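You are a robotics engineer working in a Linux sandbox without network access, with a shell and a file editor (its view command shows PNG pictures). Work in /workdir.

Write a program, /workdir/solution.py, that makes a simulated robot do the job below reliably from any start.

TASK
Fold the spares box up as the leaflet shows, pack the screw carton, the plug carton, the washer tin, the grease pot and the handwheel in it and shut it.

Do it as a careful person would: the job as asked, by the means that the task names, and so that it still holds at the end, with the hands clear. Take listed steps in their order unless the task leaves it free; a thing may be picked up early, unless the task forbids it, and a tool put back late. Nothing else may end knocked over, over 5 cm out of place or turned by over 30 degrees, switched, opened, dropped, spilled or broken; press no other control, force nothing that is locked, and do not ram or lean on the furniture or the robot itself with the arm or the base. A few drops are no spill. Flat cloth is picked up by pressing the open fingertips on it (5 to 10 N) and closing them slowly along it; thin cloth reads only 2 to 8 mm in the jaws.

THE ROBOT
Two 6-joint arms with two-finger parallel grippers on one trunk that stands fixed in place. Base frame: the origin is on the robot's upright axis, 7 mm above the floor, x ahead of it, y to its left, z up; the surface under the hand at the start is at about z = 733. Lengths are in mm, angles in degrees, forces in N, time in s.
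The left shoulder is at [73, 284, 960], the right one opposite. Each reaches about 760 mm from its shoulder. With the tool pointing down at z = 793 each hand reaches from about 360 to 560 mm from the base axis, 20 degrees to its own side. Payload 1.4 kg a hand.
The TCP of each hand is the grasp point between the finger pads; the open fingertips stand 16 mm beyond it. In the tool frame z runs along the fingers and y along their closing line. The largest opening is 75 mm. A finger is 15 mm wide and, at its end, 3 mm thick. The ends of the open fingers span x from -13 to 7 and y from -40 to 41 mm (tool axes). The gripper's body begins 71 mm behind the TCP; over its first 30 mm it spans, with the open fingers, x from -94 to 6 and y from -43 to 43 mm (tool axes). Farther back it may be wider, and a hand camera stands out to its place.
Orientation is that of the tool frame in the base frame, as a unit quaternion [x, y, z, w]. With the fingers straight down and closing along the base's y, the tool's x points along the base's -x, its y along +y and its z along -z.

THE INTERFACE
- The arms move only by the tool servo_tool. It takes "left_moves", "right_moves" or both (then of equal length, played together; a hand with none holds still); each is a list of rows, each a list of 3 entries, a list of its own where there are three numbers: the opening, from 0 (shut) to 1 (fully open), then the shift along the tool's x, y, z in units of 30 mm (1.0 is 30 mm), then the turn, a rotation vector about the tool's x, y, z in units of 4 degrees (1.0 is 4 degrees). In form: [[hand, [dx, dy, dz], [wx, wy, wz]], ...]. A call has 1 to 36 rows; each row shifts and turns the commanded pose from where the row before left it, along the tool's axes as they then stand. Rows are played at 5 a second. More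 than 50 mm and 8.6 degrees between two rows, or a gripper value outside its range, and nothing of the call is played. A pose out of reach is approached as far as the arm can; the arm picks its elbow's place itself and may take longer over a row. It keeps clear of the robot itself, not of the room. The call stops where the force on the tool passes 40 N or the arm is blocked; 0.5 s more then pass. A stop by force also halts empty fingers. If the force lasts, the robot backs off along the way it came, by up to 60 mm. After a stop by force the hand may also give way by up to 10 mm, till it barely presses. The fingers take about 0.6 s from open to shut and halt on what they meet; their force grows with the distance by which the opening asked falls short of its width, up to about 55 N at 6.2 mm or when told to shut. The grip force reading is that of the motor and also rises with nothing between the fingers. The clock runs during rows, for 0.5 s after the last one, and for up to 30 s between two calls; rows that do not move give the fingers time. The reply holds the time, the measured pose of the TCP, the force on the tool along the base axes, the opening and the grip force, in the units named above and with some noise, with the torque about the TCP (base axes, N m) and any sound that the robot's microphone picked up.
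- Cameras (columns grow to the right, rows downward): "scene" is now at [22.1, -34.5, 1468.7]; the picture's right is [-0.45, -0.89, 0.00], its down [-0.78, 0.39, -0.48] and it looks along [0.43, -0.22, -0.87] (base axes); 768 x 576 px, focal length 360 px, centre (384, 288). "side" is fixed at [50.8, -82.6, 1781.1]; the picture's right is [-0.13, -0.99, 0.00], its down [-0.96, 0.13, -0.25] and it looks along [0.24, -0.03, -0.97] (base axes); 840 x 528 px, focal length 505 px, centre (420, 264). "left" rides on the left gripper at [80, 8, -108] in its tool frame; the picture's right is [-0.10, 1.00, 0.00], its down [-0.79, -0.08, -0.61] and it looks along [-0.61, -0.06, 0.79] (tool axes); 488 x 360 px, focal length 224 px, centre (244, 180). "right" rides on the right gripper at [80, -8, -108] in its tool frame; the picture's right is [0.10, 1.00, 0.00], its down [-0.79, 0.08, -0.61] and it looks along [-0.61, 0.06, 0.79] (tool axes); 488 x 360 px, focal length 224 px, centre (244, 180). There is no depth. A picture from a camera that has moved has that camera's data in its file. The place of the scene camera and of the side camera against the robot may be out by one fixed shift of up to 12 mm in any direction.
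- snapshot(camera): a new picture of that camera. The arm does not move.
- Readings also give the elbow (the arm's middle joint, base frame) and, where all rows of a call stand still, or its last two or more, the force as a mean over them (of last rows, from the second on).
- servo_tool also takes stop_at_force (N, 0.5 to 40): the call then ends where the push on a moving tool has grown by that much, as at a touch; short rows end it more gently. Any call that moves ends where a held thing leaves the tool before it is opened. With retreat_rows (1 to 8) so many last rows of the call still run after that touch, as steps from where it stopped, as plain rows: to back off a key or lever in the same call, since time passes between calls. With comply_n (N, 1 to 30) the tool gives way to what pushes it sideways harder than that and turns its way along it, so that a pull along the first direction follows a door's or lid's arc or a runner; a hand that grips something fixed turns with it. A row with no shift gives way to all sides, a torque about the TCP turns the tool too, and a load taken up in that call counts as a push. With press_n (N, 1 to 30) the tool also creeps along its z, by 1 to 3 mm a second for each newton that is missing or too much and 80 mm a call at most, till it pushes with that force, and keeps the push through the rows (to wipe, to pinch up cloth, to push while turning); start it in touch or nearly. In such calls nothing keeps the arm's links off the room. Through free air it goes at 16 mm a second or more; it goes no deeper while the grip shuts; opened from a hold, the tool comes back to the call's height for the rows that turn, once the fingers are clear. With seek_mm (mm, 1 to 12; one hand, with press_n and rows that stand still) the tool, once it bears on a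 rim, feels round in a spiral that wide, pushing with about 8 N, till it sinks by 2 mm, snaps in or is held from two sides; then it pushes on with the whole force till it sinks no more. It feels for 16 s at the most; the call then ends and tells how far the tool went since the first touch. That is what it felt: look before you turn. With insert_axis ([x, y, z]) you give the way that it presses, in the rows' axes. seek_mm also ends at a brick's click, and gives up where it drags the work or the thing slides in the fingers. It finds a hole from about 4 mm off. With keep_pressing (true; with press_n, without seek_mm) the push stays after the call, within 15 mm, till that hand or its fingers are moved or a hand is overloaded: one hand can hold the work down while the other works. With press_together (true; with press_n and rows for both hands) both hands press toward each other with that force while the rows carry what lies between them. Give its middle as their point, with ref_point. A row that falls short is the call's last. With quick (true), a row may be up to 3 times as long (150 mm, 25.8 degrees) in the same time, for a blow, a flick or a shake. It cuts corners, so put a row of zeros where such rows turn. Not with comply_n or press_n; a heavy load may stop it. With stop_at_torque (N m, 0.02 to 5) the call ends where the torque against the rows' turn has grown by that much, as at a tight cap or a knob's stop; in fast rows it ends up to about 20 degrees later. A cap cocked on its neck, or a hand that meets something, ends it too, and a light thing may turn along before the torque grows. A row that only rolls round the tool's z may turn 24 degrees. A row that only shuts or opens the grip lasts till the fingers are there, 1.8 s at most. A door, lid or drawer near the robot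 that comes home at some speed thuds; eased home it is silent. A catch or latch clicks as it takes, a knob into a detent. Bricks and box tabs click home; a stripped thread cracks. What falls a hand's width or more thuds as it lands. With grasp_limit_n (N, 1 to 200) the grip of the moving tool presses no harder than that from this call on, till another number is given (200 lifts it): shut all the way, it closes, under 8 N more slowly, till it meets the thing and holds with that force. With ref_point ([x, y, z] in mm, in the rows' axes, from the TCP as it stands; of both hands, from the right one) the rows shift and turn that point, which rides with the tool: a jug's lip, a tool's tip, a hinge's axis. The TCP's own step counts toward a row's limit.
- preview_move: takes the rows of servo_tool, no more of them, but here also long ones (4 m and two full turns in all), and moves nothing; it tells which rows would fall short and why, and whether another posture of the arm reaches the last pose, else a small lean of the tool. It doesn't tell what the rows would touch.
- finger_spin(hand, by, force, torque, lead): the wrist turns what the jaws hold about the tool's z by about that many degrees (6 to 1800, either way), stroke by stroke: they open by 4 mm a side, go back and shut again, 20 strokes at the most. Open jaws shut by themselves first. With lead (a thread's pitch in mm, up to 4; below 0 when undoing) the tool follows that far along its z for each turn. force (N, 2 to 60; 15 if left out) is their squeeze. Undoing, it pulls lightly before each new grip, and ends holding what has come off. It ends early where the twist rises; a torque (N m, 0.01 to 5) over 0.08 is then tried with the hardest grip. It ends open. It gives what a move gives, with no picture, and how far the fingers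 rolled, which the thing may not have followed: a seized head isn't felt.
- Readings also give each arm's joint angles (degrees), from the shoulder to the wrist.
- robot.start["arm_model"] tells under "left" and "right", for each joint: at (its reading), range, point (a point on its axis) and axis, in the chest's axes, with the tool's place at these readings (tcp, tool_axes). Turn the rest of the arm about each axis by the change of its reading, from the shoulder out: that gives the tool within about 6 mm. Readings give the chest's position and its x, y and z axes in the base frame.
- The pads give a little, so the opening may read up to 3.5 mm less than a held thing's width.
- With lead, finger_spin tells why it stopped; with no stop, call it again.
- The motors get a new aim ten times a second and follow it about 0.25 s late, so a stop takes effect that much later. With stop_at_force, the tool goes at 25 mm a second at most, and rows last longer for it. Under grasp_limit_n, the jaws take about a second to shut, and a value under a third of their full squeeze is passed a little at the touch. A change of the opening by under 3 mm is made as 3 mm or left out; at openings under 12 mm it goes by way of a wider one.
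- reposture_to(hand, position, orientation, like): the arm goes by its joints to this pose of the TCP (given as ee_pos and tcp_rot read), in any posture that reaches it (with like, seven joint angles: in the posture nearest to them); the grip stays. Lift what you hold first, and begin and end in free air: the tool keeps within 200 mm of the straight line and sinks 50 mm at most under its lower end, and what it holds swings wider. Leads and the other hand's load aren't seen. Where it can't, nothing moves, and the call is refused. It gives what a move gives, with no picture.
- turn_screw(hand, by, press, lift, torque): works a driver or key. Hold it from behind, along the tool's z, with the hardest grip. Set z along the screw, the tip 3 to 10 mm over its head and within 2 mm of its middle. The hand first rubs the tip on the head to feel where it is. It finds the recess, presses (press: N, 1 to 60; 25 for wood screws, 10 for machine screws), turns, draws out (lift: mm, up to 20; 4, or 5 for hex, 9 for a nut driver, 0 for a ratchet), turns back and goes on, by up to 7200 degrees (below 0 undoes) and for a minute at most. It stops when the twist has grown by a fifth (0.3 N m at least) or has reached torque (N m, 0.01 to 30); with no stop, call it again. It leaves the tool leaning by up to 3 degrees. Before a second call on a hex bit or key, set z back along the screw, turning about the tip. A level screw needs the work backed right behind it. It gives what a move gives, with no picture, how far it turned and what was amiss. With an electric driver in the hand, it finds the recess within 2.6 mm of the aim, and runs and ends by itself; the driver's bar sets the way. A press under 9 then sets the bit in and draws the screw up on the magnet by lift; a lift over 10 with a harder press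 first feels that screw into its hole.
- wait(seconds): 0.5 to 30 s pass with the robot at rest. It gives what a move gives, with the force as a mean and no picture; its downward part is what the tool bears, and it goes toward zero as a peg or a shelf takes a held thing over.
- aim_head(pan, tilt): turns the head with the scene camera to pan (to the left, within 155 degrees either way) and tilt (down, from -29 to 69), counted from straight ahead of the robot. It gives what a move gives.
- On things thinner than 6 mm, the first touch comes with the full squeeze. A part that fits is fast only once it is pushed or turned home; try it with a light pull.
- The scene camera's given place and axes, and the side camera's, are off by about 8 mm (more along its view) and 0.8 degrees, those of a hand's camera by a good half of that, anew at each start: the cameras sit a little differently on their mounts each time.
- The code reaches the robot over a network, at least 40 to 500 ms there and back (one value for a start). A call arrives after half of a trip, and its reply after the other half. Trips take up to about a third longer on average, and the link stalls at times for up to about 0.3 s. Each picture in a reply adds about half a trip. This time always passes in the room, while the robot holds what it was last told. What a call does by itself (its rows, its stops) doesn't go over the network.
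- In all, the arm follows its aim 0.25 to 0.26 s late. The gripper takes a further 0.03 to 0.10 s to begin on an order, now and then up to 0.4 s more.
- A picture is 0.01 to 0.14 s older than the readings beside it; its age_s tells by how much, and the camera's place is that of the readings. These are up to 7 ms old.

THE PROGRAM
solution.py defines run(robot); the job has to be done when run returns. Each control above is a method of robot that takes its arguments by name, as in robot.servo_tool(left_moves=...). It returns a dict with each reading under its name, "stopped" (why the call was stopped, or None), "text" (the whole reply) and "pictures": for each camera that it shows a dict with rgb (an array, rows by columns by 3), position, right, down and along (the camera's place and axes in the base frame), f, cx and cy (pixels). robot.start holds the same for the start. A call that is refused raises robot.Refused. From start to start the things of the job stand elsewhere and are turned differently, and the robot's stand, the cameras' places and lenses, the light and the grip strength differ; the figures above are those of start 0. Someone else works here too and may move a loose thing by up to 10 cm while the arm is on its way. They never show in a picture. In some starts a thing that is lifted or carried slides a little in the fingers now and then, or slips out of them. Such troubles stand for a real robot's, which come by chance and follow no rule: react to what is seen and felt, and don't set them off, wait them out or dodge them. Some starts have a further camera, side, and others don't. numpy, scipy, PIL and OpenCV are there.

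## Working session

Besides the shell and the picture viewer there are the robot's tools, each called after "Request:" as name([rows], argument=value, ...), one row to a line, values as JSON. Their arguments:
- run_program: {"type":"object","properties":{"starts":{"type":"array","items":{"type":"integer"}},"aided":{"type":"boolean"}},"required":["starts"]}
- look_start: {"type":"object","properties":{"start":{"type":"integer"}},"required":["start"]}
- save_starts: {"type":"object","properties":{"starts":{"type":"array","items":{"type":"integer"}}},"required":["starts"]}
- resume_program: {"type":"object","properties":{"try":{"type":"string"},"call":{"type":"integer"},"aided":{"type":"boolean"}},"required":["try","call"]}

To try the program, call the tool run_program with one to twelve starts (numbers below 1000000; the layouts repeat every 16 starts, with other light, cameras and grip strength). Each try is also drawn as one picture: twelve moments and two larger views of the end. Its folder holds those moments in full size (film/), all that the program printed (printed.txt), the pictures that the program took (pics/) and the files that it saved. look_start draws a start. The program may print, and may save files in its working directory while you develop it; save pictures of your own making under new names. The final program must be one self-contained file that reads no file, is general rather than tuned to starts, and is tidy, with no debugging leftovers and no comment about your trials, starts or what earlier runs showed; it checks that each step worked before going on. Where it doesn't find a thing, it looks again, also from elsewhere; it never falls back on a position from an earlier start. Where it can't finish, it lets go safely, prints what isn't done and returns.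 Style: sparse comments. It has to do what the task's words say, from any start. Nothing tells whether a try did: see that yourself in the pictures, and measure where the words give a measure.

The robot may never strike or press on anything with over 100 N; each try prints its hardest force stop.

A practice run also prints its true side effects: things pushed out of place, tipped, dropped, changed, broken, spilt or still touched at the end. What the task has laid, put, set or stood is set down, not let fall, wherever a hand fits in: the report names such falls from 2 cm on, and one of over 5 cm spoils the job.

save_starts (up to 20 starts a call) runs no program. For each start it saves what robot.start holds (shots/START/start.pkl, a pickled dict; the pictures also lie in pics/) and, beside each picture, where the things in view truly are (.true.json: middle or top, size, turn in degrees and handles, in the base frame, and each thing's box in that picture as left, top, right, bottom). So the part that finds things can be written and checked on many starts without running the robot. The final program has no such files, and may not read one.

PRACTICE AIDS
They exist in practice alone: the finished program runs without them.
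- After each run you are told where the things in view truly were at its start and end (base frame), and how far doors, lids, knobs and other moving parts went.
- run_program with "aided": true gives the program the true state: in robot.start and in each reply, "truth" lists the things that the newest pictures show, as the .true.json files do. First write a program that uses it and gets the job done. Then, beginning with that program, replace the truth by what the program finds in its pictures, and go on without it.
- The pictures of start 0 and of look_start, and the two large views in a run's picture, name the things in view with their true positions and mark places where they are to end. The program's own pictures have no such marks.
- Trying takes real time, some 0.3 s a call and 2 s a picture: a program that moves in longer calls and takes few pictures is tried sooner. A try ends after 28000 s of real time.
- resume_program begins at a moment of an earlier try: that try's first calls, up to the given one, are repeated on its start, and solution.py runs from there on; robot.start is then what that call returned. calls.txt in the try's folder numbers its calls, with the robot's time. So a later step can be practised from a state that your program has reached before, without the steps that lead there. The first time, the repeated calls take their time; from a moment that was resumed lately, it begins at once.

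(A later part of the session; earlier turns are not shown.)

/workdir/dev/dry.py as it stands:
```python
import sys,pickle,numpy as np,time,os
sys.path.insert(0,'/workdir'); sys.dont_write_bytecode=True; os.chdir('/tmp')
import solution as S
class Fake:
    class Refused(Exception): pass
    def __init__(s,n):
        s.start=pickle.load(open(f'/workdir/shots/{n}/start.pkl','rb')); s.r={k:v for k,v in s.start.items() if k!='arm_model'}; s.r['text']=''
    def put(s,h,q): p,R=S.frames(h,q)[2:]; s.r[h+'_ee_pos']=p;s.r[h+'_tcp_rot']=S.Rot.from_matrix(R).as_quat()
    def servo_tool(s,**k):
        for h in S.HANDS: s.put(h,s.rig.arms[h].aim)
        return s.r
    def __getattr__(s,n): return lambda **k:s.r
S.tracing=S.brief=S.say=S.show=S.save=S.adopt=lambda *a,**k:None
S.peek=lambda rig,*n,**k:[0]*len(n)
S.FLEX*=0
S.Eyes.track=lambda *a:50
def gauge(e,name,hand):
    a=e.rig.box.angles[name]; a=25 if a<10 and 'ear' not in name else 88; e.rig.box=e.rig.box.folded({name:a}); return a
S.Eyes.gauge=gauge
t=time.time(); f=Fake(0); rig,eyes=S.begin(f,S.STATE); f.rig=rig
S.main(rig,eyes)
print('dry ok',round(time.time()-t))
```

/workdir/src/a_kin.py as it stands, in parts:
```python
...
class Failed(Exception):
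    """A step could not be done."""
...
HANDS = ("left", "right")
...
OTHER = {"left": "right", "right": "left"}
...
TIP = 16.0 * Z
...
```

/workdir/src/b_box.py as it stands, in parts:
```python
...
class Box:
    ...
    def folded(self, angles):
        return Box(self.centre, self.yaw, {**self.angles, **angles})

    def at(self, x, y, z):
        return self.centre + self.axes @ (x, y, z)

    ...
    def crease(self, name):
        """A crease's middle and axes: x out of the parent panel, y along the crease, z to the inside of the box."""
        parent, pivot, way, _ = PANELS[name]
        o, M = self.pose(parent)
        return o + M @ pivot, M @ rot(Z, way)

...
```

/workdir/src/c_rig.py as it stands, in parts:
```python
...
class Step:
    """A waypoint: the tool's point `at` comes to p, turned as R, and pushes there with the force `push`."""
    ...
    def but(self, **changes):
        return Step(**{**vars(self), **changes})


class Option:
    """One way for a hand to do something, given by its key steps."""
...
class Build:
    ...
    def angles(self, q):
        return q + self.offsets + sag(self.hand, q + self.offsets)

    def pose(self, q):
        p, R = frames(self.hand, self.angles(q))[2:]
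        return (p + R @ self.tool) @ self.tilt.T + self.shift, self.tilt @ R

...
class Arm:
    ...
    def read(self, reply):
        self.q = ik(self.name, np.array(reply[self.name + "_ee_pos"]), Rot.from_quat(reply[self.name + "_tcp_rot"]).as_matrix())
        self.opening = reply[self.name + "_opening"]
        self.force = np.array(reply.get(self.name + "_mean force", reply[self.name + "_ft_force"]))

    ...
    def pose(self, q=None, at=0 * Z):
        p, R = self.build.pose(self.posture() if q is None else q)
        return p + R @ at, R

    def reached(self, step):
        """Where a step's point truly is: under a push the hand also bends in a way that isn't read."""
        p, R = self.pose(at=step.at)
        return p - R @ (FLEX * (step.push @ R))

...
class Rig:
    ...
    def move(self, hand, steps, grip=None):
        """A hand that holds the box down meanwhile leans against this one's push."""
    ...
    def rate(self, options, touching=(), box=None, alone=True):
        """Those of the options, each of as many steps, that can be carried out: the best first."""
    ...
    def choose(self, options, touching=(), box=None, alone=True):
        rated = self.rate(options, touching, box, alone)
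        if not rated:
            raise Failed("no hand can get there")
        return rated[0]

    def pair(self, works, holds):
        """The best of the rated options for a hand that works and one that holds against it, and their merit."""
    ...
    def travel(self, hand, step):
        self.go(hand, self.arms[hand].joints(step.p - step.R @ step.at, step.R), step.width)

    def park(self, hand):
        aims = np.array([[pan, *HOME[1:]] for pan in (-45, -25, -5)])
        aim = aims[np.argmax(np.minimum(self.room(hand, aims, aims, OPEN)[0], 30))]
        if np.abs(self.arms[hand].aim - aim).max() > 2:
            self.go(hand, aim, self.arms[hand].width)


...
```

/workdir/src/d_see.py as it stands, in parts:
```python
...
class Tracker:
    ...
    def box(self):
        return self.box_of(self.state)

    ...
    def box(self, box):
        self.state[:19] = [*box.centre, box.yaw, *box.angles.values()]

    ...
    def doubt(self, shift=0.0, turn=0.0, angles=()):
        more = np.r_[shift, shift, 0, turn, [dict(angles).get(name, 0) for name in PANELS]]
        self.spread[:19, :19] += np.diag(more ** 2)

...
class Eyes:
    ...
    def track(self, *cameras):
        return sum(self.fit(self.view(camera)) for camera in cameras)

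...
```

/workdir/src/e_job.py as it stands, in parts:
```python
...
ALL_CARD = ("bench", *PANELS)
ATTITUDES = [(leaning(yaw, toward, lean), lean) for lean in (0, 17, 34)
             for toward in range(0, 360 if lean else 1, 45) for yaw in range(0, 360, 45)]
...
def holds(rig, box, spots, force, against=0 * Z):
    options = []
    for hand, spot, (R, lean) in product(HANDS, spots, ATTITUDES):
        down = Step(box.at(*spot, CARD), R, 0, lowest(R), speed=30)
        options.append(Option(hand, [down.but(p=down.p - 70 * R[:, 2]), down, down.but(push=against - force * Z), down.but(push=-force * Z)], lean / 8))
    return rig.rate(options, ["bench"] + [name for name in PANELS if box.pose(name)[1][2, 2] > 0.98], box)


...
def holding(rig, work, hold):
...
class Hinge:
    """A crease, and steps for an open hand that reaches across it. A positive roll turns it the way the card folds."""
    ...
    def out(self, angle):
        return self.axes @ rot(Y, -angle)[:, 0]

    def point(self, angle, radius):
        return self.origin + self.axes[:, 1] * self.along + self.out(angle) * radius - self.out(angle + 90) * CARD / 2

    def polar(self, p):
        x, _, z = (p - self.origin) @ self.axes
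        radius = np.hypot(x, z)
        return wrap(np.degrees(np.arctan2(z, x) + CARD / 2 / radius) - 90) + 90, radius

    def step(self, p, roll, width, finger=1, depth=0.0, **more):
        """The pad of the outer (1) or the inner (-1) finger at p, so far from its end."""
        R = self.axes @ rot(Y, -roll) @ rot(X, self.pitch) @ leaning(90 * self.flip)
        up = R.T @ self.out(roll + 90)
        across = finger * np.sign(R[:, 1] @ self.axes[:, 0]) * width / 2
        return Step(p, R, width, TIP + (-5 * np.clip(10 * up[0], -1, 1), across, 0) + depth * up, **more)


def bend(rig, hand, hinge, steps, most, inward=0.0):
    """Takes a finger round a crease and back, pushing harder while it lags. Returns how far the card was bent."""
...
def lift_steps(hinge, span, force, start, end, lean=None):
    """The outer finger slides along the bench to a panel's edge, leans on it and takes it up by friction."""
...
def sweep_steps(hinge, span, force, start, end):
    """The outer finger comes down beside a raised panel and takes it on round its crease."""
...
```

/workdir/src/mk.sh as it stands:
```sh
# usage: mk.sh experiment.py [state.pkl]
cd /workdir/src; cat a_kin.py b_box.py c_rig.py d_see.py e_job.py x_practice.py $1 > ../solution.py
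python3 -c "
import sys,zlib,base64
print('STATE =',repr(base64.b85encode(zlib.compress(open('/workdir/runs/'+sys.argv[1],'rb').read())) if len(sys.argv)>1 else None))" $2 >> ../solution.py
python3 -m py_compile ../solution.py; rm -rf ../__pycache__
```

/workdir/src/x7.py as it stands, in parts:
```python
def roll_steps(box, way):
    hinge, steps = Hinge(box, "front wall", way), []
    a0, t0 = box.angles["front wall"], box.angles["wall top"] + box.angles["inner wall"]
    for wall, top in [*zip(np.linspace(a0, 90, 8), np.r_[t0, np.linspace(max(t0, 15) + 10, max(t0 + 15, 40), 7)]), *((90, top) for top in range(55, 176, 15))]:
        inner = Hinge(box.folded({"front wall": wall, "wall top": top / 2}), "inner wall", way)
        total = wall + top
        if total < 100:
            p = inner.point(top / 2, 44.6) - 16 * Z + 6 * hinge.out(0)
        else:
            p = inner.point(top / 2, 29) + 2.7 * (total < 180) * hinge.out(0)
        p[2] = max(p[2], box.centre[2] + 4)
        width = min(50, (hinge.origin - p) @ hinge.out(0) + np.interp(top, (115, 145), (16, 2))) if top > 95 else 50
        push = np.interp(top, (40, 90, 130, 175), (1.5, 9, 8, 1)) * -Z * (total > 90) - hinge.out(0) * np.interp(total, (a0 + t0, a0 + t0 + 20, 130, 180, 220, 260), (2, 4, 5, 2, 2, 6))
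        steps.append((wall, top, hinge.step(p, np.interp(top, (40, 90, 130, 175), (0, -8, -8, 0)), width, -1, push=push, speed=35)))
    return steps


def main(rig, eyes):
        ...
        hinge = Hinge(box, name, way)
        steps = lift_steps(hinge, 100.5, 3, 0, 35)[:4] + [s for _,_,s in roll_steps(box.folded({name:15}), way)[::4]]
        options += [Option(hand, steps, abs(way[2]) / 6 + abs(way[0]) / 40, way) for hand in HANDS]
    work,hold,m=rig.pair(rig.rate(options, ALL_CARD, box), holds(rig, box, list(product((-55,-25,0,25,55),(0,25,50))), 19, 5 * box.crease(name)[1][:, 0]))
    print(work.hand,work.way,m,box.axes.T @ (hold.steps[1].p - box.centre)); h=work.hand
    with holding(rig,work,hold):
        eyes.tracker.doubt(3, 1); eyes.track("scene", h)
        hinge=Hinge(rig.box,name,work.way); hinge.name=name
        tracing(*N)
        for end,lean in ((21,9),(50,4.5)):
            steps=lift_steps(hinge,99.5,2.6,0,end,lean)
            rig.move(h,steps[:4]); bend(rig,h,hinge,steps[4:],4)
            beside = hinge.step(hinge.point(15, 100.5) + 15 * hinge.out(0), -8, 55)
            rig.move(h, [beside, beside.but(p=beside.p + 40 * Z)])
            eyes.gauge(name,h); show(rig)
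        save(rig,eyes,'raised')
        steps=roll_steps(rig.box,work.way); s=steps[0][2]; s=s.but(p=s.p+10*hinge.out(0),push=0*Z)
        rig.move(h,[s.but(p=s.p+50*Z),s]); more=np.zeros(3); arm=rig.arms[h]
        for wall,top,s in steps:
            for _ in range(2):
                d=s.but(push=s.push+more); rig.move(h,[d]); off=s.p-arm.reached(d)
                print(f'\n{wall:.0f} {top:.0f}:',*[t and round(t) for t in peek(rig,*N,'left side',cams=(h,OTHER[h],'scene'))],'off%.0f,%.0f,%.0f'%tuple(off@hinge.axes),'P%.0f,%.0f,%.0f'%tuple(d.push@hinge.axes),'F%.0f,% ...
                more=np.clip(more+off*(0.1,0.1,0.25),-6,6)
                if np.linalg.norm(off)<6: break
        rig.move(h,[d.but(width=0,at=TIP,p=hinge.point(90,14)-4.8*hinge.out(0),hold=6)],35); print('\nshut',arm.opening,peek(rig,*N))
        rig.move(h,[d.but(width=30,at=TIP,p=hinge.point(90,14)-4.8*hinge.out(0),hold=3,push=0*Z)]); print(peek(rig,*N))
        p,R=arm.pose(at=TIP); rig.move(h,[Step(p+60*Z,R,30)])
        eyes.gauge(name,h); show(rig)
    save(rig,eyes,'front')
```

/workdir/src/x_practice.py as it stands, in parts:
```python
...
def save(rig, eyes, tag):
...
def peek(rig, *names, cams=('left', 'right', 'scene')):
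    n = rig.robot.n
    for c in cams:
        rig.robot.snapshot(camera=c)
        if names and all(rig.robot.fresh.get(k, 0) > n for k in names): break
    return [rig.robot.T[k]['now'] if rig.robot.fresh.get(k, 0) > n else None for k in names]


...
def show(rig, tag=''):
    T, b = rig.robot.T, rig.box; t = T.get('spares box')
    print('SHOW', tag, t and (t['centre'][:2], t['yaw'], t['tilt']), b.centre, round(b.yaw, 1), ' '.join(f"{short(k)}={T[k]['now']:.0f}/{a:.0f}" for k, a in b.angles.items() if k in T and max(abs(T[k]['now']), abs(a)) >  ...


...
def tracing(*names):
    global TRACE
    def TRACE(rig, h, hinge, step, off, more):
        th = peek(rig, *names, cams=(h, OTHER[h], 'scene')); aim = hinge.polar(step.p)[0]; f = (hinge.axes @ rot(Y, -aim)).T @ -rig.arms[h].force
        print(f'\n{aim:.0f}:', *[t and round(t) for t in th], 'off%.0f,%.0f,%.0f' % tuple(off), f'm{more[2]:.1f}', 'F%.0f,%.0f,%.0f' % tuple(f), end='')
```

Request:
resume_program(try="046_start12", call=325, aided=true)

```text
start 12: the program ran to its end; ended at 720 s after 163 calls; force stops 0; side effects: none; picture: runs/048_start12/film.png
truly, at the start (base frame, mm): spares box middle [340.0, 34.0, 742.0], turned 44.0 degrees; screw carton middle [490.0, -228.0, 752.0], turned -105.0 degrees; spares box inside top [339.0, 35.0, 744.0], turned 44.0 degrees; plug carton middle [673.0, -34.0, 752.0], turned -43.0 degrees; washer tin middle [559.0, -162.0, 751.0], turned 178.0 degrees; grease pot middle [594.0, -225.0, 753.0], turned -139.0 degrees; handwheel middle [603.0, 69.0, 753.0], turned 52.0 degrees; spares box back wall middle [259.0, 117.0, 742.0], turned to -0.0 degrees (shut 90.0, open 0.0); spares box left front ear middle [332.0, -138.0, 742.0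], turned to -0.0 degrees (shut 90.0, open 0.0); spares box right side middle [430.0, 122.0, 742.0], turned to 0.0 degrees (shut 90.0, open 0.0); spares box right back ear middle [349.0, 205.0, 742.0], turned to 0.0 degrees (shut 90.0, open 0.0); leaflet middle [459.0, 287.0, 888.0], turned -51.0 degrees; spares box left side middle [250.0, -54.0, 742.0], turned to 0.0 degrees (shut 90.0, open 0.0); spares box left back ear middle [169.0, 29.0, 742.0], turned to 0.0 degrees (shut 90.0, open 0.0); spares box front wall middle [421.0, -49.0, 742.0], turned to -0.0 degrees (shut 90.0, open 0.0); spares box lid middle [181.0, 196.0, 742.0], turned to 0.0 degrees (shut 90.0, open 0.0)
truly, at the end (base frame, mm): spares box middle [357.0, 27.0, 742.0], turned 53.0 degrees; screw carton middle [490.0, -228.0, 752.0], turned -105.0 degrees; spares box inside top [355.0, 28.0, 744.0], turned 53.0 degrees; plug carton middle [673.0, -34.0, 752.0], turned -43.0 degrees; washer tin middle [559.0, -162.0, 751.0], turned 178.0 degrees; grease pot middle [594.0, -225.0, 753.0], turned -139.0 degrees; handwheel middle [642.0, 34.0, 753.0], turned 51.0 degrees; spares box right back ear middle [325.0, 148.0, 769.0], turned to 70.1 degrees (shut 90.0, open 0.0); spares box back wall middle [263.0, 96.0, 742.0], turned to 0.0 degrees (shut 90.0, open 0.0); spares box right side middle [419.0, 111.0, 767.0], turned to 83.8 degrees (shut 90.0, open 0.0); spares box lid middle [174.0, 162.0, 742.0], turned to -0.0 degrees (shut 90.0, open 0.0); spares box left back ear middle [200.0, 10.0, 766.0], turned to 1.0 degrees (shut 90.0, open 0.0); spares box right lid wing middle [241.0, 258.0, 742.0], turned to 0.0 degrees (shut 90.0, open 0.0); spares box left side middle [293.0, -59.0, 766.0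], turned to 75.9 degrees (shut 90.0, open 0.0); spares box right front ear middle [477.0, 32.0, 770.0], turned to 78.9 degrees (shut 90.0, open 0.0); spares box left lid wing middle [102.0, 71.0, 742.0], turned to 0.0 degrees (shut 90.0, open 0.0)
truly, parts that move: spares box back wall turns from 90 (shut) to 0 (open) degrees: -0 at the start, -0 to -0 on the way, 0 at the end; spares box left front ear turns from 90 (shut) to 0 (open) degrees: -0 at the start, -0 to 73.6 on the way, 73.5 at the end; spares box right side turns from 90 (shut) to 0 (open) degrees: 0 at the start, 0 to 83.8 on the way, 83.8 at the end; spares box right back ear turns from 90 (shut) to 0 (open) degrees: 0 at the start, 0 to 70.1 on the way, 70.1 at the end; spares box left side turns from 90 (shut) to 0 (open) degrees: 0 at the start, 0 to 75.9 on the way, 75.9 at the end; spares box left back ear turns from 90 (shut) to 0 (open) degrees: 0 at the start, 0 to 1 on the way, 1 at the end; spares box front wall turns from 90 (shut) to 0 (open) degrees: -0 at the start, -0 to 11.5 on the way, 0.7 at the end; spares box lid turns from 90 (shut) to 0 (open) degrees: 0 at the start, 0 to 0 on the way, -0 at the end
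right (20, 1, 20) -15.195825082497603 [25. 50.  3.]

5: 1 0 0 off0,4,8 m0.0 F-8,0,2
5: 4 2 2 off-0,4,1 m2.0 F-9,3,1
10: 7 6 5 off-0,4,-3 m2.1 F-10,2,2
16: 10 8 8 off0,3,-3 m1.2 F-9,-1,3
21: 11 11 10 off1,3,-1 m0.5 F-10,0,2peak 21 more 0.3 n5 11 r95 y17 a22 F-10,0,1 H28 | SHOW  ([355.0, 28.0], 53.0, 0) [368.5  22.7 740.7] 53.1 lfe=74/74 rs=84/84 rfe=79/79 rbe=70/70

6: 2 1 0 off-1,3,6 m0.0 F-4,-0,1
6: 4 2 2 off-2,2,-0 m1.4 F-5,-0,2
11: 8 5 4 off-2,2,-2 m1.3 F-5,-0,2
17: 12 7 6 off-1,2,-2 m0.9 F-3,5,1
22: 0 0 0 off32,-4,-11 m0.2 F-1,-3,1slip 18 [ 32.5  -4.  -10.9] SHOW  ([355.0, 27.0], 53.0, 0) [368.8  22.7 740.8] 53.2 lfe=74/74 rs=84/84 rfe=79/79 rbe=70/70
<raised@47>

0 -1: 0.0 0 0 76 off2,3,4 P-2,-0,0 F-4,-2,-1
13 25: 9 5 4 76 off-5,4,2 P-4,0,1 F-6,-4,1
13 25: 10 6 5 76 off-4,4,-1 P-4,1,1 F-5,2,1
26 28: 1 0 0 None off29,-5,-1 P-5,1,1 F-2,-1,0
26 28: 1 0 0 None off20,-1,0 P-2,1,1 F-0,-1,0
39 30: 1 0 0 None off1,-0,-1 P-0,1,1 F-2,-3,-1
52 32: 1 0 0 None off-2,-4,-1 P-0,0,1 F-2,-3,0
64 35: 1 0 0.0 None off2,1,6 P-1,0,-1 F-2,-1,1
64 35: 1 0 0.0 None off2,-0,3 P-0,0,1 F-0,1,1
77 38: 1 0 0.0 None off-1,-4,-2 P-0,0,1 F-1,-4,-1
90 40: 1 0 0.0 None off1,0,-0 P-1,-0,1 F-1,-0,0
90 55: 1 0 0.0 None off-1,3,4 P0,-0,-1 F-0,0,-1
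90 70: 1 0 0.0 None off-7,6,9 P1,0,-3 F-0,-0,-1
90 70: 1 0 0.0 None off-4,1,8 P1,1,-0 F-0,-3,0
90 85: 1 0 0.0 None off-8,0,8 P1,1,-2 F2,3,-1
90 85: 1 0 0.0 None off-5,-0,7 P0,1,-2 F-1,1,-0
90 100: 1 0 0.0 None off-5,3,7 P0,1,-3 F0,0,-1
90 100: 1 0 0.0 None off-1,2,8 P-0,1,-3 F-1,-2,-1
90 115: 1 0 0.0 None off-0,-1,6 P-1,1,-2 F0,-2,0
90 115: 1 0 0.0 None off0,0,8 P-1,1,-2 F0,-0,-2
90 130: 1 0 0.0 None off1,-2,4 P-1,1,-2 F-1,-1,-1
90 145: 1 0 0.0 None off11,-3,3 P-2,1,0 F-2,-3,-0
90 145: 1 0 0.0 None off7,-3,3 P-1,1,0 F-1,-3,0
90 160: 1 0 0.0 None off7,-7,-8 P-2,0,3 F-1,-3,-0
90 160: 1 0 0.0 None off4,-4,-7 P-1,-0,1 F-1,-2,-0
90 175: 1 0 0.0 None off7,1,-4 P-2,-1,1 F-0,-1,-0
90 175: 1 0 0.0 None off5,2,-3 P-1,-0,0 F1,1,-0
shut 0.0 [0.7, -0.2, 0.0]
[0.7, -0.2, 0.0]
SHOW  ([356.0, 27.0], 53.0, 0) [369.4  21.8 740.7] 53.3 ls=76/76 lfe=74/73 rs=84/84 rfe=79/80 rbe=70/70
<front@163>
```

```bash
cd /workdir/src; python3 - <<'E'
s=open('x7.py').read()
s=s.replace('''for end,lean in ((21,9),(50,4.5)):
            steps=lift_steps(hinge,99.5,2.6,0,end,lean)''','''for end,lean in ((38,15),(60,9)):
            hinge=Hinge(rig.box,'wall top',work.way); hinge.name='wall top'
            steps=lift_steps(hinge,51,5,0,end,lean)''').replace("hinge.point(15, 100.5) + 15","hinge.point(25, 51) + 15")
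s=s.replace("        save(rig,eyes,'raised')\n","        save(rig,eyes,'raised'); hinge=Hinge(rig.box,name,work.way)\n")
s=s.replace("                if np.linalg.norm(off)<6: break\n","                if np.linalg.norm(off)<6: break\n            if rig.robot.T and sum(rig.robot.T[k]['now'] for k in N)<wall+top-45: return\n")
open('x7.py','w').write(s)
E
sh mk.sh x7.py 046_start12/ears.pkl; python3 ../dev/dry.py | sed -n '1p;$p'
```

```text
right (20, 1, 20) -15.195825082497603 [25. 50.  3.]
dry ok 1
```

Request:
resume_program(try="046_start12", call=325, aided=true)

```text
start 12: the program ran to its end; ended at 663 s after 80 calls; force stops 0; side effects: none; picture: runs/049_start12/film.png
truly, at the start (base frame, mm): spares box middle [340.0, 34.0, 742.0], turned 44.0 degrees; screw carton middle [490.0, -228.0, 752.0], turned -105.0 degrees; spares box inside top [339.0, 35.0, 744.0], turned 44.0 degrees; plug carton middle [673.0, -34.0, 752.0], turned -43.0 degrees; washer tin middle [559.0, -162.0, 751.0], turned 178.0 degrees; grease pot middle [594.0, -225.0, 753.0], turned -139.0 degrees; handwheel middle [603.0, 69.0, 753.0], turned 52.0 degrees; spares box back wall middle [259.0, 117.0, 742.0], turned to -0.0 degrees (shut 90.0, open 0.0); spares box left front ear middle [332.0, -138.0, 742.0], turned to -0.0 degrees (shut 90.0, open 0.0); spares box right side middle [430.0, 122.0, 742.0], turned to 0.0 degrees (shut 90.0, open 0.0); spares box right back ear middle [349.0, 205.0, 742.0], turned to 0.0 degrees (shut 90.0, open 0.0); leaflet middle [459.0, 287.0, 888.0], turned -51.0 degrees; spares box left side middle [250.0, -54.0, 742.0], turned to 0.0 degrees (shut 90.0, open 0.0); spares box left back ear middle [169.0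, 29.0, 742.0], turned to 0.0 degrees (shut 90.0, open 0.0); spares box front wall middle [421.0, -49.0, 742.0], turned to -0.0 degrees (shut 90.0, open 0.0); spares box lid middle [181.0, 196.0, 742.0], turned to 0.0 degrees (shut 90.0, open 0.0)
truly, at the end (base frame, mm): spares box middle [360.0, 23.0, 742.0], turned 53.0 degrees; screw carton middle [490.0, -228.0, 752.0], turned -105.0 degrees; spares box inside top [359.0, 24.0, 744.0], turned 53.0 degrees; plug carton middle [673.0, -34.0, 752.0], turned -43.0 degrees; washer tin middle [559.0, -162.0, 751.0], turned 178.0 degrees; grease pot middle [594.0, -225.0, 753.0], turned -139.0 degrees; handwheel middle [642.0, 34.0, 753.0], turned 51.0 degrees; spares box right back ear middle [329.0, 144.0, 769.0], turned to 70.0 degrees (shut 90.0, open 0.0); spares box back wall middle [267.0, 93.0, 742.0], turned to -0.0 degrees (shut 90.0, open 0.0); spares box right side middle [422.0, 106.0, 767.0], turned to 83.7 degrees (shut 90.0, open 0.0); spares box lid middle [178.0, 159.0, 742.0], turned to 0.0 degrees (shut 90.0, open 0.0); spares box left back ear middle [203.0, 7.0, 766.0], turned to 1.0 degrees (shut 90.0, open 0.0); spares box right lid wing middle [245.0, 254.0, 742.0], turned to 0.0 degrees (shut 90.0, open 0.0); spares box left side middle [295.0, -63.0, 766.0], turned to 75.9 degrees (shut 90.0, open 0.0); spares box left lid wing middle [106.0, 68.0, 742.0], turned to 0.0 degrees (shut 90.0, open 0.0); spares box right front ear middle [480.0, 27.0, 770.0], turned to 78.9 degrees (shut 90.0, open 0.0)
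truly, parts that move: spares box back wall turns from 90 (shut) to 0 (open) degrees: -0 at the start, -0 to -0 on the way, -0 at the end; spares box left front ear turns from 90 (shut) to 0 (open) degrees: -0 at the start, -0 to 73.6 on the way, 73.5 at the end; spares box right side turns from 90 (shut) to 0 (open) degrees: 0 at the start, 0 to 83.8 on the way, 83.7 at the end; spares box right back ear turns from 90 (shut) to 0 (open) degrees: 0 at the start, 0 to 70.1 on the way, 70 at the end; spares box left side turns from 90 (shut) to 0 (open) degrees: 0 at the start, 0 to 75.9 on the way, 75.9 at the end; spares box left back ear turns from 90 (shut) to 0 (open) degrees: 0 at the start, 0 to 1 on the way, 1 at the end; spares box front wall turns from 90 (shut) to 0 (open) degrees: -0 at the start, -0 to 10.8 on the way, 0.1 at the end; spares box lid turns from 90 (shut) to 0 (open) degrees: 0 at the start, 0 to 0 on the way, 0 at the end
right (20, 1, 20) -15.195825082497603 [25. 50.  3.]

5: 2 0 0 off1,5,3 m0.0 F-16,-3,4
11: 3 3 3 off1,5,0 m0.8 F-15,-1,4
16: 3 7 7 off0,5,-2 m0.9 F-14,3,4
22: 3 9 8 off1,5,0 m0.4 F-15,0,5
27: 3 10 10 off1,5,2 m0.5 F-14,3,5
33: 3 11 11 off2,6,5 m0.9 F-17,-0,7
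38: -0.0 19 23 off2,5,3 m2.1 F-15,2,8
38: -0.0 19 42 off4,6,-12 m2.8 F-15,5,1peak 52 more -0.1 n8 18 r45 y15 a58 F-15,5,-4 H29 | SHOW  ([360.0, 21.0], 53.0, 0) [373.2  16.1 740.8] 52.9 wt=4/4 iw=36/36 lfe=74/74 rs=84/84 rfe=79/79 rbe=70/70

5: 1 9 65 off41,8,-3 m0.0 F-1,2,-1slip 0 [41.3  7.5 -3.2] SHOW  ([360.0, 21.0], 53.0, 0) [372.7  16.2 740.7] 52.9 wt=7/6 iw=49/48 lfe=74/73 rs=84/84 rfe=79/79 rbe=70/70
<raised@45>

1 54: 0.0 7 54 None off2,5,6 P-2,0,0 F-0,1,-0
1 54: 0 7 55 None off3,4,5 P-2,0,1 F-2,1,1
14 64: 11 11 72 None off11,0,-1 P-4,1,3 F-5,-3,0
14 64: 11 11 72 None off11,0,-2 P-2,1,2 F-3,-3,1
27 65: 9 11 77 None off-1,0,12 P-2,1,-3 F-4,-3,0
27 65: 9 11 76 None off-1,-0,10 P-2,1,-0 F-1,1,1
39 66: 0 5 49 None off7,-7,-0 P-2,1,1 F0,-1,0
39 66: 0 5 49 None off8,-4,1 P-1,0,1 F-2,-2,-0
```

```bash
cd /workdir/src; python3 - <<'E'
s=open('x7.py').read()
a=s.index("        tracing(*N)"); b=s.index("        save(rig,eyes,'raised')")
s=s[:a]+'''        hinge=Hinge(rig.box,'wall top',work.way); hinge.name='wall top'
        steps=lift_steps(hinge,51,5,0,40,15)
        rig.move(h,steps[:4]); bend(rig,h,hinge,steps[4:],4)
        beside = hinge.step(hinge.point(25, 51) + 15 * hinge.out(0), -8, 55)
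        rig.move(h, [beside, beside.but(p=beside.p + 40 * Z)])
        eyes.gauge(name,h); show(rig)
        hinge=Hinge(rig.box,'wall top',work.way); edge=Hinge(rig.box,'inner wall',work.way).point(rig.box.angles['inner wall'],44.6); start,span=hinge.polar(edge)
        rig.move(h,sweep_steps(hinge,span,4,start,85))
        hinge=Hinge(rig.box,name,work.way); hinge.name=name
        steps=[hinge.step(hinge.point(a,52),a/4-5,0,push=hinge.out(a+90)*np.interp(a,(0,15,90),(0,5,8)),speed=30).but(at=TIP+30*Z) for a in range(0,91,10)]
        rig.move(h,[steps[0].but(hold=5)],40); print('pinch',rig.arms[h].opening,peek(rig,*N))
        tracing(*N); bend(rig,h,hinge,steps[1:],6)
        p,R=rig.arms[h].pose(at=TIP); rig.move(h,[Step(p,R,50,hold=3),Step(p+40*Z,R,50)])
        eyes.gauge(name,h); show(rig)
'''+s[b:]
s=s.replace("zip(np.linspace(a0, 90, 8), np.r_[t0, np.linspace(max(t0, 15) + 10, max(t0 + 15, 40), 7)]), *((90, top) for top in range(55, 176, 15))","zip(np.linspace(a0, 90, 5), np.linspace(t0, t0 + 30, 5)), *((90, top) for top in np.arange(175, t0 + 35, -15)[::-1])")
open('x7.py','w').write(s)
E
sh mk.sh x7.py 046_start12/ears.pkl; python3 ../dev/dry.py | sed -n '1p;$p'
```

```text
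right (0, 1, 10) -12.812368684997676 [ 0. 25.  3.]
dry ok 1
```

Request:
resume_program(try="046_start12", call=325, aided=true)

```text
start 12: the program ran to its end; ended at 702 s after 113 calls; force stops 0; side effects: none; picture: runs/050_start12/film.png
truly, at the start (base frame, mm): spares box middle [340.0, 34.0, 742.0], turned 44.0 degrees; screw carton middle [490.0, -228.0, 752.0], turned -105.0 degrees; spares box inside top [339.0, 35.0, 744.0], turned 44.0 degrees; plug carton middle [673.0, -34.0, 752.0], turned -43.0 degrees; washer tin middle [559.0, -162.0, 751.0], turned 178.0 degrees; grease pot middle [594.0, -225.0, 753.0], turned -139.0 degrees; handwheel middle [603.0, 69.0, 753.0], turned 52.0 degrees; spares box back wall middle [259.0, 117.0, 742.0], turned to -0.0 degrees (shut 90.0, open 0.0); spares box left front ear middle [332.0, -138.0, 742.0], turned to -0.0 degrees (shut 90.0, open 0.0); spares box right side middle [430.0, 122.0, 742.0], turned to 0.0 degrees (shut 90.0, open 0.0); spares box right back ear middle [349.0, 205.0, 742.0], turned to 0.0 degrees (shut 90.0, open 0.0); leaflet middle [459.0, 287.0, 888.0], turned -51.0 degrees; spares box left side middle [250.0, -54.0, 742.0], turned to 0.0 degrees (shut 90.0, open 0.0); spares box left back ear middle [169.0, 29.0, 742.0], turned to 0.0 degrees (shut 90.0, open 0.0); spares box front wall middle [421.0, -49.0, 742.0], turned to -0.0 degrees (shut 90.0, open 0.0); spares box lid middle [181.0, 196.0, 742.0], turned to 0.0 degrees (shut 90.0, open 0.0)
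truly, at the end (base frame, mm): spares box middle [358.0, 22.0, 742.0], turned 53.0 degrees; screw carton middle [490.0, -228.0, 752.0], turned -105.0 degrees; spares box inside top [357.0, 24.0, 744.0], turned 53.0 degrees; plug carton middle [673.0, -34.0, 752.0], turned -43.0 degrees; washer tin middle [559.0, -162.0, 751.0], turned 178.0 degrees; grease pot middle [594.0, -225.0, 753.0], turned -139.0 degrees; handwheel middle [642.0, 34.0, 753.0], turned 51.0 degrees; spares box back wall middle [265.0, 93.0, 742.0], turned to 0.0 degrees (shut 90.0, open 0.0); spares box right back ear middle [327.0, 144.0, 769.0], turned to 70.0 degrees (shut 90.0, open 0.0); spares box left back ear middle [203.0, 9.0, 767.0], turned to 1.0 degrees (shut 90.0, open 0.0); spares box right side middle [421.0, 106.0, 767.0], turned to 83.7 degrees (shut 90.0, open 0.0); spares box left side middle [295.0, -61.0, 767.0], turned to 83.3 degrees (shut 90.0, open 0.0); spares box lid middle [177.0, 159.0, 742.0], turned to -0.0 degrees (shut 90.0, open 0.0); spares box inner wall middle [444.0, -43.0, 804.0], turned to 75.2 degrees (shut 90.0, open 0.0); spares box right front ear middle [477.0, 27.0, 770.0], turned to 82.5 degrees (shut 90.0, open 0.0); spares box right lid wing middle [244.0, 254.0, 742.0], turned to 0.0 degrees (shut 90.0, open 0.0)
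truly, parts that move: spares box back wall turns from 90 (shut) to 0 (open) degrees: -0 at the start, -0 to -0 on the way, 0 at the end; spares box left front ear turns from 90 (shut) to 0 (open) degrees: -0 at the start, -0 to 100.2 on the way, 82.4 at the end; spares box right side turns from 90 (shut) to 0 (open) degrees: 0 at the start, 0 to 86.3 on the way, 83.7 at the end; spares box right back ear turns from 90 (shut) to 0 (open) degrees: 0 at the start, 0 to 70.1 on the way, 70 at the end; spares box left side turns from 90 (shut) to 0 (open) degrees: 0 at the start, 0 to 86.3 on the way, 83.3 at the end; spares box left back ear turns from 90 (shut) to 0 (open) degrees: 0 at the start, 0 to 1 on the way, 1 at the end; spares box front wall turns from 90 (shut) to 0 (open) degrees: -0 at the start, -0 to 92.4 on the way, 52.4 at the end; spares box lid turns from 90 (shut) to 0 (open) degrees: 0 at the start, 0 to 0 on the way, -0 at the end
right (0, 1, 10) -12.812368684997676 [ 0. 25.  3.]
peak 60 more -1.6 n8 15 r47 y-4 a66 F-14,-1,-6 H26 | SHOW  ([360.0, 20.0], 53.0, 0) [373.   15.2 740.7] 53.1 wt=3/3 iw=35/35 ls=76/76 lfe=74/74 rs=84/84 rfe=79/79 rbe=70/70
pinch 2.2 [5.5, 10.3, 69.6]

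10: 13 10 65 off-2,-4,3 m0.0 F-0,-0,2
20: 29 9 52 off0,-4,-4 m0.8 F-2,-4,3
30: 38 8 47 off1,-3,-3 m-0.1 F-2,-4,4
40: 46 7 41 off2,-3,-3 m-0.9 F-2,-5,4
50: 55 6 36 off3,-3,-2 m-1.6 F-1,-4,5
60: 63 5 32 off2,-2,-1 m-2.1 F-1,-8,5
70: 73 4 25 off3,-2,-2 m-2.3 F1,-8,5
80: 82 3 20 off3,-2,-1 m-2.7 F0,-6,5
90: 91 2 15 off3,-2,-1 m-3.0 F-1,-7,5peak 91 more -3.3 n9 91 r48 y1 a92 F-1,-7,5 H20 | SHOW  ([360.0, 20.0], 53.0, 0) [372.4  15.7 740.7] 53.0 fw=46/46 wt=4/4 iw=39/39 ls=76/76 lfe=74/74 rs=80/80 rfe=79/79 rbe=70/70
<raised@56>

46 43: 48 5 43 76 off6,1,1 P-2,0,0 F-4,-7,-0
46 43: 48 5 43 76 off6,1,0 P-1,0,0 F1,4,0
57 50: 57 7 57 75 off4,1,5 P-3,0,-3 F-4,-5,-2
57 50: 58 7 57 75 off5,0,4 P-2,0,-1 F-3,-4,-1
68 58: 72 8 57 75 off4,0,3 P-3,0,-1 F-3,-4,-1
79 65: 80 9 61 75 off-1,0,3 P-2,0,-2 F-2,-4,-1
90 73: 86 10 68 76 off-7,0,-0 P-1,0,-2 F-3,-3,-3
90 73: 88 10 68 76 off-5,0,1 P-1,0,-2 F-2,-1,-2
90 85: 91 10 69 76 off-2,-1,-4 P-1,0,-4 F-1,0,-5
90 100: 92 10 72 77 off-4,-0,-9 P-1,0,-5 F-0,2,-8
90 100: 92 11 76 78 off-4,0,-7 P-1,0,-8 F-1,2,-10
90 115: 92 12 78 79 off-2,0,-13 P-2,0,-9 F-3,-2,-15
90 115: 92 13 79 79 off-3,0,-12 P-2,0,-13 F-2,4,-18
90 130: 92 14 82 80 off0,1,-18 P-2,0,-14 F-3,2,-21
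90 130: 92 14 84 81 off-0,1,-17 P-2,0,-14 F-3,2,-22
90 145: 92 13 88 81 off4,1,-22 P-4,0,-12 F-4,0,-17
90 145: 91 13 91 82 off3,1,-21 P-3,1,-12 F-2,1,-17
90 160: 90 14 116 84 off3,0,-19 P-5,1,-9 F-4,2,-15
90 160: 90 15 118 84 off3,1,-18 P-4,1,-9 F-4,2,-17
90 175: 90 16 122 85 off4,1,-20 P-5,1,-7 F-5,-0,-16
90 175: 90 16 126 86 off4,1,-20 P-4,1,-7 F-5,1,-15
shut 13.4 [90.5, 18.8, 128.1]
[90.3, 14.5, 127.3]
SHOW  ([359.0, 20.0], 53.0, 0) [370.3  15.7 740.8] 52.7 fw=52/53 wt=7/7 iw=75/75 ls=83/83 lfe=82/82 rs=84/83 rfe=83/83 rbe=70/70
<front@113>
```

```bash
cd /workdir/src; cp x7.py x7a.py; cat > x7.py <<'E'


def roll_step(box, way, wall, top):
    hinge, inner = Hinge(box, "front wall", way), Hinge(box.folded({"front wall": wall, "wall top": top ** 2 / 360}), "inner wall", way)
    total, angle = wall + top, top - top ** 2 / 360
    if total < 100:
        p = inner.point(angle, 44.6) - 13 * Z + 5.5 * hinge.out(0)
    else:
        p = inner.point(angle, 32) + np.interp(total, (170, 190), (2.7, 0)) * hinge.out(0)
    width = min(55, (hinge.origin - p) @ hinge.out(0) + np.interp(top, (115, 135), (16, 1))) if top > 95 else 55
    push = np.interp(total, (120, 180, 240, 270), (0, 8, 8, 3)) * -Z - 4 * hinge.out(0)
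    return hinge.step(p, np.interp(top, (40, 90, 130, 175), (0, -8, -8, 0)), width, -1, push=push, speed=35)


def main(rig, eyes):
    name='front wall'; box=rig.box; options=[]; N=('front wall','wall top','inner wall')
    for way in product((-20,0,20), (1, -1), range(-30, 31, 10)):
        steps = [roll_step(box,way,*a) for a in ((50,40),(90,90),(90,175))]; steps[0].p+=40*Z; steps[0].push=0*Z
        options += [Option(hand, steps, abs(way[2]) / 6 + abs(way[0]) / 40, way) for hand in HANDS]
    work,hold,m=rig.pair(rig.rate(options, ALL_CARD, box.folded({k:90 for k in N})), holds(rig, box, list(product((-55,-25,0,25,55),(0,25,50))), 19, 5 * box.crease(name)[1][:, 0]))
    print(work.hand,work.way,m,box.axes.T @ (hold.steps[1].p - box.centre)); h=work.hand
    with holding(rig,work,hold):
        eyes.tracker.doubt(3, 1); eyes.track("scene", h)
        hinge=Hinge(rig.box,name,work.way); a0,t0=rig.box.angles[name],rig.box.angles[N[1]]+rig.box.angles[N[2]]
        path=[*zip(np.linspace(a0,90,4),np.linspace(t0,t0+25,4)),*((90,t) for t in np.arange(180,t0+30,-10)[::-1])]
        s=roll_step(rig.box,work.way,a0,t0); s=s.but(p=s.p-10*hinge.out(a0+t0+90),push=0*Z)
        rig.move(h,[s.but(p=s.p+30*Z),s]); more=np.zeros(3); arm=rig.arms[h]
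        for wall,top in path:
            s=roll_step(rig.box,work.way,wall,top)
            for _ in range(4):
                d=s.but(push=s.push+more); rig.move(h,[d],50); off=s.p-arm.reached(d)
                print(f'\n{wall:.0f} {top:.0f}:',*[t and round(t) for t in peek(rig,*N,'left side',cams=(h,OTHER[h],'scene'))],'off%.0f,%.0f'%tuple((off@hinge.axes)[::2]),'P%.0f,%.0f'%tuple((d.push@hinge.axes)[::2]),'F%.0f,%.0f'%tuple((-arm.force@hinge.axes)[::2]),f'w{arm.opening-d.width:.0f}',end='')
                more=np.clip(more+off*(0.1,0.1,0.35),(-4,-4,-14),4)
                if np.linalg.norm(off)<6: break
        rig.move(h,[d.but(width=0,at=TIP,p=hinge.point(90,17)-4.8*hinge.out(0),hold=6)],50); print('\nshut',arm.opening,peek(rig,*N))
        rig.move(h,[d.but(width=30,at=TIP,p=hinge.point(90,17)-4.8*hinge.out(0),hold=3,push=0*Z)]); print(peek(rig,*N))
        p,R=arm.pose(at=TIP); rig.move(h,[Step(p+60*Z,R,30)])
        eyes.gauge(name,h); show(rig)
    save(rig,eyes,'front')
E
sh mk.sh x7.py 050_start12/front.pkl; python3 ../dev/dry.py | sed -n '1p;$p'
```

```text
right (0, 1, 10) -14.176829511402799 [25. 50.  3.]
dry ok 1
```

Request:
resume_program(try="050_start12", call=438, aided=true)

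```text
start 12: the program ran to its end; ended at 760 s after 68 calls; force stops 1, the hardest at 40 N; side effects: spares is still touched; spares roll is still touched; spares inner is still touched; picture: runs/051_start12/film.png
truly, at the start (base frame, mm): spares box middle [340.0, 34.0, 742.0], turned 44.0 degrees; screw carton middle [490.0, -228.0, 752.0], turned -105.0 degrees; spares box inside top [339.0, 35.0, 744.0], turned 44.0 degrees; plug carton middle [673.0, -34.0, 752.0], turned -43.0 degrees; washer tin middle [559.0, -162.0, 751.0], turned 178.0 degrees; grease pot middle [594.0, -225.0, 753.0], turned -139.0 degrees; handwheel middle [603.0, 69.0, 753.0], turned 52.0 degrees; spares box back wall middle [259.0, 117.0, 742.0], turned to -0.0 degrees (shut 90.0, open 0.0); spares box left front ear middle [332.0, -138.0, 742.0], turned to -0.0 degrees (shut 90.0, open 0.0); spares box right side middle [430.0, 122.0, 742.0], turned to 0.0 degrees (shut 90.0, open 0.0); spares box right back ear middle [349.0, 205.0, 742.0], turned to 0.0 degrees (shut 90.0, open 0.0); leaflet middle [459.0, 287.0, 888.0], turned -51.0 degrees; spares box left side middle [250.0, -54.0, 742.0], turned to 0.0 degrees (shut 90.0, open 0.0); spares box left back ear middle [169.0, 29.0, 742.0], turned to 0.0 degrees (shut 90.0, open 0.0); spares box front wall middle [421.0, -49.0, 742.0], turned to -0.0 degrees (shut 90.0, open 0.0); spares box lid middle [181.0, 196.0, 742.0], turned to 0.0 degrees (shut 90.0, open 0.0)
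truly, at the end (base frame, mm): spares box middle [362.0, 20.0, 742.0], turned 53.0 degrees; screw carton middle [490.0, -228.0, 752.0], turned -105.0 degrees; spares box inside top [361.0, 21.0, 744.0], turned 53.0 degrees; plug carton middle [673.0, -34.0, 752.0], turned -43.0 degrees; washer tin middle [559.0, -162.0, 751.0], turned 178.0 degrees; grease pot middle [594.0, -225.0, 753.0], turned -139.0 degrees; handwheel middle [642.0, 34.0, 753.0], turned 51.0 degrees; spares box wall top middle [442.0, -41.0, 794.0], turned to 31.7 degrees (shut 90.0, open 0.0); spares box inner wall middle [422.0, -26.0, 792.0], turned to 81.9 degrees (shut 90.0, open 0.0); spares box front wall middle [439.0, -39.0, 767.0], turned to 78.7 degrees (shut 90.0, open 0.0); spares box back wall middle [270.0, 90.0, 742.0], turned to 0.0 degrees (shut 90.0, open 0.0); spares box right back ear middle [332.0, 141.0, 769.0], turned to 69.9 degrees (shut 90.0, open 0.0); spares box left front ear middle [388.0, -94.0, 769.0], turned to 87.9 degrees (shut 90.0, open 0.0); spares box right front ear middle [479.0, 25.0, 770.0], turned to 87.9 degrees (shut 90.0, open 0.0); spares box right side middle [425.0, 103.0, 767.0], turned to 84.5 degrees (shut 90.0, open 0.0); spares box left side middle [299.0, -63.0, 767.0], turned to 84.6 degrees (shut 90.0, open 0.0)
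truly, parts that move: spares box back wall turns from 90 (shut) to 0 (open) degrees: -0 at the start, -0 to -0 on the way, 0 at the end; spares box left front ear turns from 90 (shut) to 0 (open) degrees: -0 at the start, -0 to 109.7 on the way, 87.9 at the end; spares box right side turns from 90 (shut) to 0 (open) degrees: 0 at the start, 0 to 87.7 on the way, 84.5 at the end; spares box right back ear turns from 90 (shut) to 0 (open) degrees: 0 at the start, 0 to 70.1 on the way, 69.9 at the end; spares box left side turns from 90 (shut) to 0 (open) degrees: 0 at the start, 0 to 87.6 on the way, 84.6 at the end; spares box left back ear turns from 90 (shut) to 0 (open) degrees: 0 at the start, 0 to 1 on the way, 1 at the end; spares box front wall turns from 90 (shut) to 0 (open) degrees: -0 at the start, -0 to 92.4 on the way, 78.7 at the end; spares box lid turns from 90 (shut) to 0 (open) degrees: 0 at the start, 0 to 0 on the way, -0 at the end
right (0, 1, 10) -14.176829511402799 [25. 50.  3.]

53 82: 66 7 85 None off20,4 P-4,-2 F-2,-0 w-0
53 82: 66 7 85 None off19,3 P-2,-1 F-4,0 w-0
53 82: 60 7 85 None off11,2 P-0,0 F-1,0 w-0
53 82: 55 7 84 None off5,1 P1,1 F0,0 w-0
65 90: 55 8 90 None off-8,2 P1,-1 F-2,-1 w-0
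65 90: 58 8 90 None off-5,2 P0,-1 F-2,-0 w-0
78 99: 72 9 97 None off-4,3 P-0,-3 F-1,-2 w-1
90 107: 89 9 97 None off1,1 P-1,-4 F-2,-4 w0
90 120: 88 11 107 85 off3,1 P-1,-4 F-1,-3 w-0
90 130: 87 11 114 85 off-1,-1 P-0,-4 F-0,-5 w0
90 140: 90 14 124 85 off-3,-1 P-0,-4 F-2,-4 w-1
90 150: 90 17 126 86 off-3,-4 P-1,-5 F-3,-7 w-1
90 160: 90 22 127 86 off-2,-7 P-1,-5 F-2,-6 w1
90 160: 90 22 127 86 off-2,-7 P-1,-7 F-2,-10 w1
90 160: 90 23 127 86 off-2,-7 P-1,-9 F-2,-8 w1
90 160: 90 26 128 87 off-2,-6 P-2,-12 F0,-12 w1
90 170: 90 36 125 87 off-2,-5 P-2,-12 F-2,-11 w1
90 180: 91 51 123 87 off-2,-6 P-2,-12 F-3,-12 w1
90 180: 90 55 121 88 off-2,-5 P-2,-14 F-3,-14 w1
shut 8.1 [90.6, 57.6, 121.7]
[88.8, 40.7, 111.8]

ERR Failed('the arms were stopped: stopped in row 5 (left hand): the force on the tool passed its limit at 40 N (the readings are from after the stop); the commanded pose is now the measured one') ['main:1350', 'move:399', 'play:390']
```

```bash
cd /workdir/src; python3 - <<'E'
s=open('x7.py').read()
a=s.index("                print(f'\\n{wall"); b=s.index("                more=np.clip")
s=s[:a]+s[b:]
s=s.replace("product((-20,0,20), (1, -1), range","product((-40,), (1, -1), range")
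a=s.index("        rig.move(h,[d.but(width=30")
s=s[:a]+'''        rig.move(h,[d.but(width=0,at=TIP,p=hinge.point(90,17)-4.8*hinge.out(0),hold=3,push=-8*Z)],10)
        rig.hold=None; o=hold.hand; rig.move(o, hold.steps[1::-1]); save(rig,eyes,'pinched')
        options=[]
        for x,(R,lean) in product((50,75),ATTITUDES):
            if abs(R[:,0]@rig.box.axes[:,1])<0.6: continue
            s=Step(rig.box.at(x,-87,54),R,0,speed=25); options.append(Option(o,[s.but(p=s.p+25*Z),s,s.but(push=-25*Z)],lean/3))
        best=rig.choose(options,ALL_CARD,rig.box.folded({k:90 for k in N}),alone=False); print(best.steps[0].R[:,2]@rig.box.axes)
        rig.box=rig.box.folded({k:90 for k in N}); rig.travel(o,best.steps[0])
        for f in (0,6,12,18,24):
            rig.move(o,[best.steps[1].but(push=-f*Z,hold=3)]); print(f,peek(rig,*N),rig.arms[o].force[2],arm.opening)
        rig.move(o,best.steps[1::-1]); rig.park(o)
        rig.move(h,[d.but(width=70,at=TIP,p=hinge.point(90,17)-4.8*hinge.out(0),hold=4,push=0*Z)]); print(peek(rig,*N))
        p,R=arm.pose(at=TIP); rig.move(h,[Step(p+70*Z,R,70)])
        eyes.gauge(name,h); show(rig); rig.park(h); save(rig,eyes,'front'); raise Failed('end')
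'''
open('x7.py','w').write(s)
E
sh mk.sh x7.py 050_start12/front.pkl; python3 ../dev/dry.py 2>&1| sed -n '1,4p;$p'
```

```text
right (-40, 1, 10) -18.262416131352925 [25. 50.  3.]

shut 74.9 [0, 0, 0]
[-0.1 -0.6 -0.8]
solution.Failed: end
```

Request:
resume_program(try="050_start12", call=438, aided=true)

```text
start 12: the program ran to its end; ended at 794 s after 62 calls; force stops 0; side effects: none; picture: runs/052_start12/film.png
truly, at the start (base frame, mm): spares box middle [340.0, 34.0, 742.0], turned 44.0 degrees; screw carton middle [490.0, -228.0, 752.0], turned -105.0 degrees; spares box inside top [339.0, 35.0, 744.0], turned 44.0 degrees; plug carton middle [673.0, -34.0, 752.0], turned -43.0 degrees; washer tin middle [559.0, -162.0, 751.0], turned 178.0 degrees; grease pot middle [594.0, -225.0, 753.0], turned -139.0 degrees; handwheel middle [603.0, 69.0, 753.0], turned 52.0 degrees; spares box back wall middle [259.0, 117.0, 742.0], turned to -0.0 degrees (shut 90.0, open 0.0); spares box left front ear middle [332.0, -138.0, 742.0], turned to -0.0 degrees (shut 90.0, open 0.0); spares box right side middle [430.0, 122.0, 742.0], turned to 0.0 degrees (shut 90.0, open 0.0); spares box right back ear middle [349.0, 205.0, 742.0], turned to 0.0 degrees (shut 90.0, open 0.0); leaflet middle [459.0, 287.0, 888.0], turned -51.0 degrees; spares box left side middle [250.0, -54.0, 742.0], turned to 0.0 degrees (shut 90.0, open 0.0); spares box left back ear middle [169.0, 29.0, 742.0], turned to 0.0 degrees (shut 90.0, open 0.0); spares box front wall middle [421.0, -49.0, 742.0], turned to -0.0 degrees (shut 90.0, open 0.0); spares box lid middle [181.0, 196.0, 742.0], turned to 0.0 degrees (shut 90.0, open 0.0)
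truly, at the end (base frame, mm): spares box middle [363.0, 18.0, 742.0], turned 53.0 degrees; screw carton middle [490.0, -228.0, 752.0], turned -105.0 degrees; spares box inside top [362.0, 19.0, 744.0], turned 53.0 degrees; plug carton middle [673.0, -34.0, 752.0], turned -43.0 degrees; washer tin middle [559.0, -162.0, 751.0], turned 178.0 degrees; grease pot middle [594.0, -225.0, 753.0], turned -139.0 degrees; handwheel middle [642.0, 34.0, 753.0], turned 51.0 degrees; spares box right lid wing middle [250.0, 250.0, 742.0], turned to 0.0 degrees (shut 90.0, open 0.0); leaflet middle [459.0, 287.0, 888.0], turned -51.0 degrees; spares box right back ear middle [333.0, 140.0, 770.0], turned to 69.9 degrees (shut 90.0, open 0.0); spares box lid middle [182.0, 156.0, 742.0], turned to -0.0 degrees (shut 90.0, open 0.0); spares box back wall middle [270.0, 88.0, 742.0], turned to 0.0 degrees (shut 90.0, open 0.0); spares box left side middle [300.0, -65.0, 767.0], turned to 83.3 degrees (shut 90.0, open 0.0); spares box left front ear middle [390.0, -98.0, 770.0], turned to 82.3 degrees (shut 90.0, open 0.0); spares box right side middle [426.0, 101.0, 767.0], turned to 83.6 degrees (shut 90.0, open 0.0); spares box left lid wing middle [109.0, 65.0, 742.0], turned to 0.0 degrees (shut 90.0, open 0.0)
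truly, parts that move: spares box back wall turns from 90 (shut) to 0 (open) degrees: -0 at the start, -0 to -0 on the way, 0 at the end; spares box left front ear turns from 90 (shut) to 0 (open) degrees: -0 at the start, -0 to 110.1 on the way, 82.3 at the end; spares box right side turns from 90 (shut) to 0 (open) degrees: 0 at the start, 0 to 87.9 on the way, 83.6 at the end; spares box right back ear turns from 90 (shut) to 0 (open) degrees: 0 at the start, 0 to 70 on the way, 69.9 at the end; spares box left side turns from 90 (shut) to 0 (open) degrees: 0 at the start, 0 to 88 on the way, 83.3 at the end; spares box left back ear turns from 90 (shut) to 0 (open) degrees: 0 at the start, 0 to 1 on the way, 1 at the end; spares box front wall turns from 90 (shut) to 0 (open) degrees: -0 at the start, -0 to 90.6 on the way, 52.6 at the end; spares box lid turns from 90 (shut) to 0 (open) degrees: 0 at the start, 0 to 0 on the way, -0 at the end
right (-40, 1, 10) -18.262416131352925 [25. 50.  3.]

shut 8.1 [90.6, 57.0, 122.2]
<pinched@39>
[-0.1 -0.6 -0.8]
0 [90.5, 59.7, 119.7] 0.94 8.7
6 [90.5, 59.7, 119.7] 1.53 8.7
12 [90.5, 59.8, 119.7] 6.42 8.7
18 [90.5, 59.8, 119.6] 11.4 8.7
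24 [90.5, 59.8, 119.6] 17.44 8.7
[56.9, 33.2, 75.9]
SHOW  ([363.0, 18.0], 53.0, 0) [374.9  13.7 740.9] 52.5 fw=53/53 wt=33/34 iw=76/75 ls=83/83 lfe=82/82 rs=84/84 rfe=82/83 rbe=70/70
<front@62>

ERR Failed('end') ['main:1361']
```

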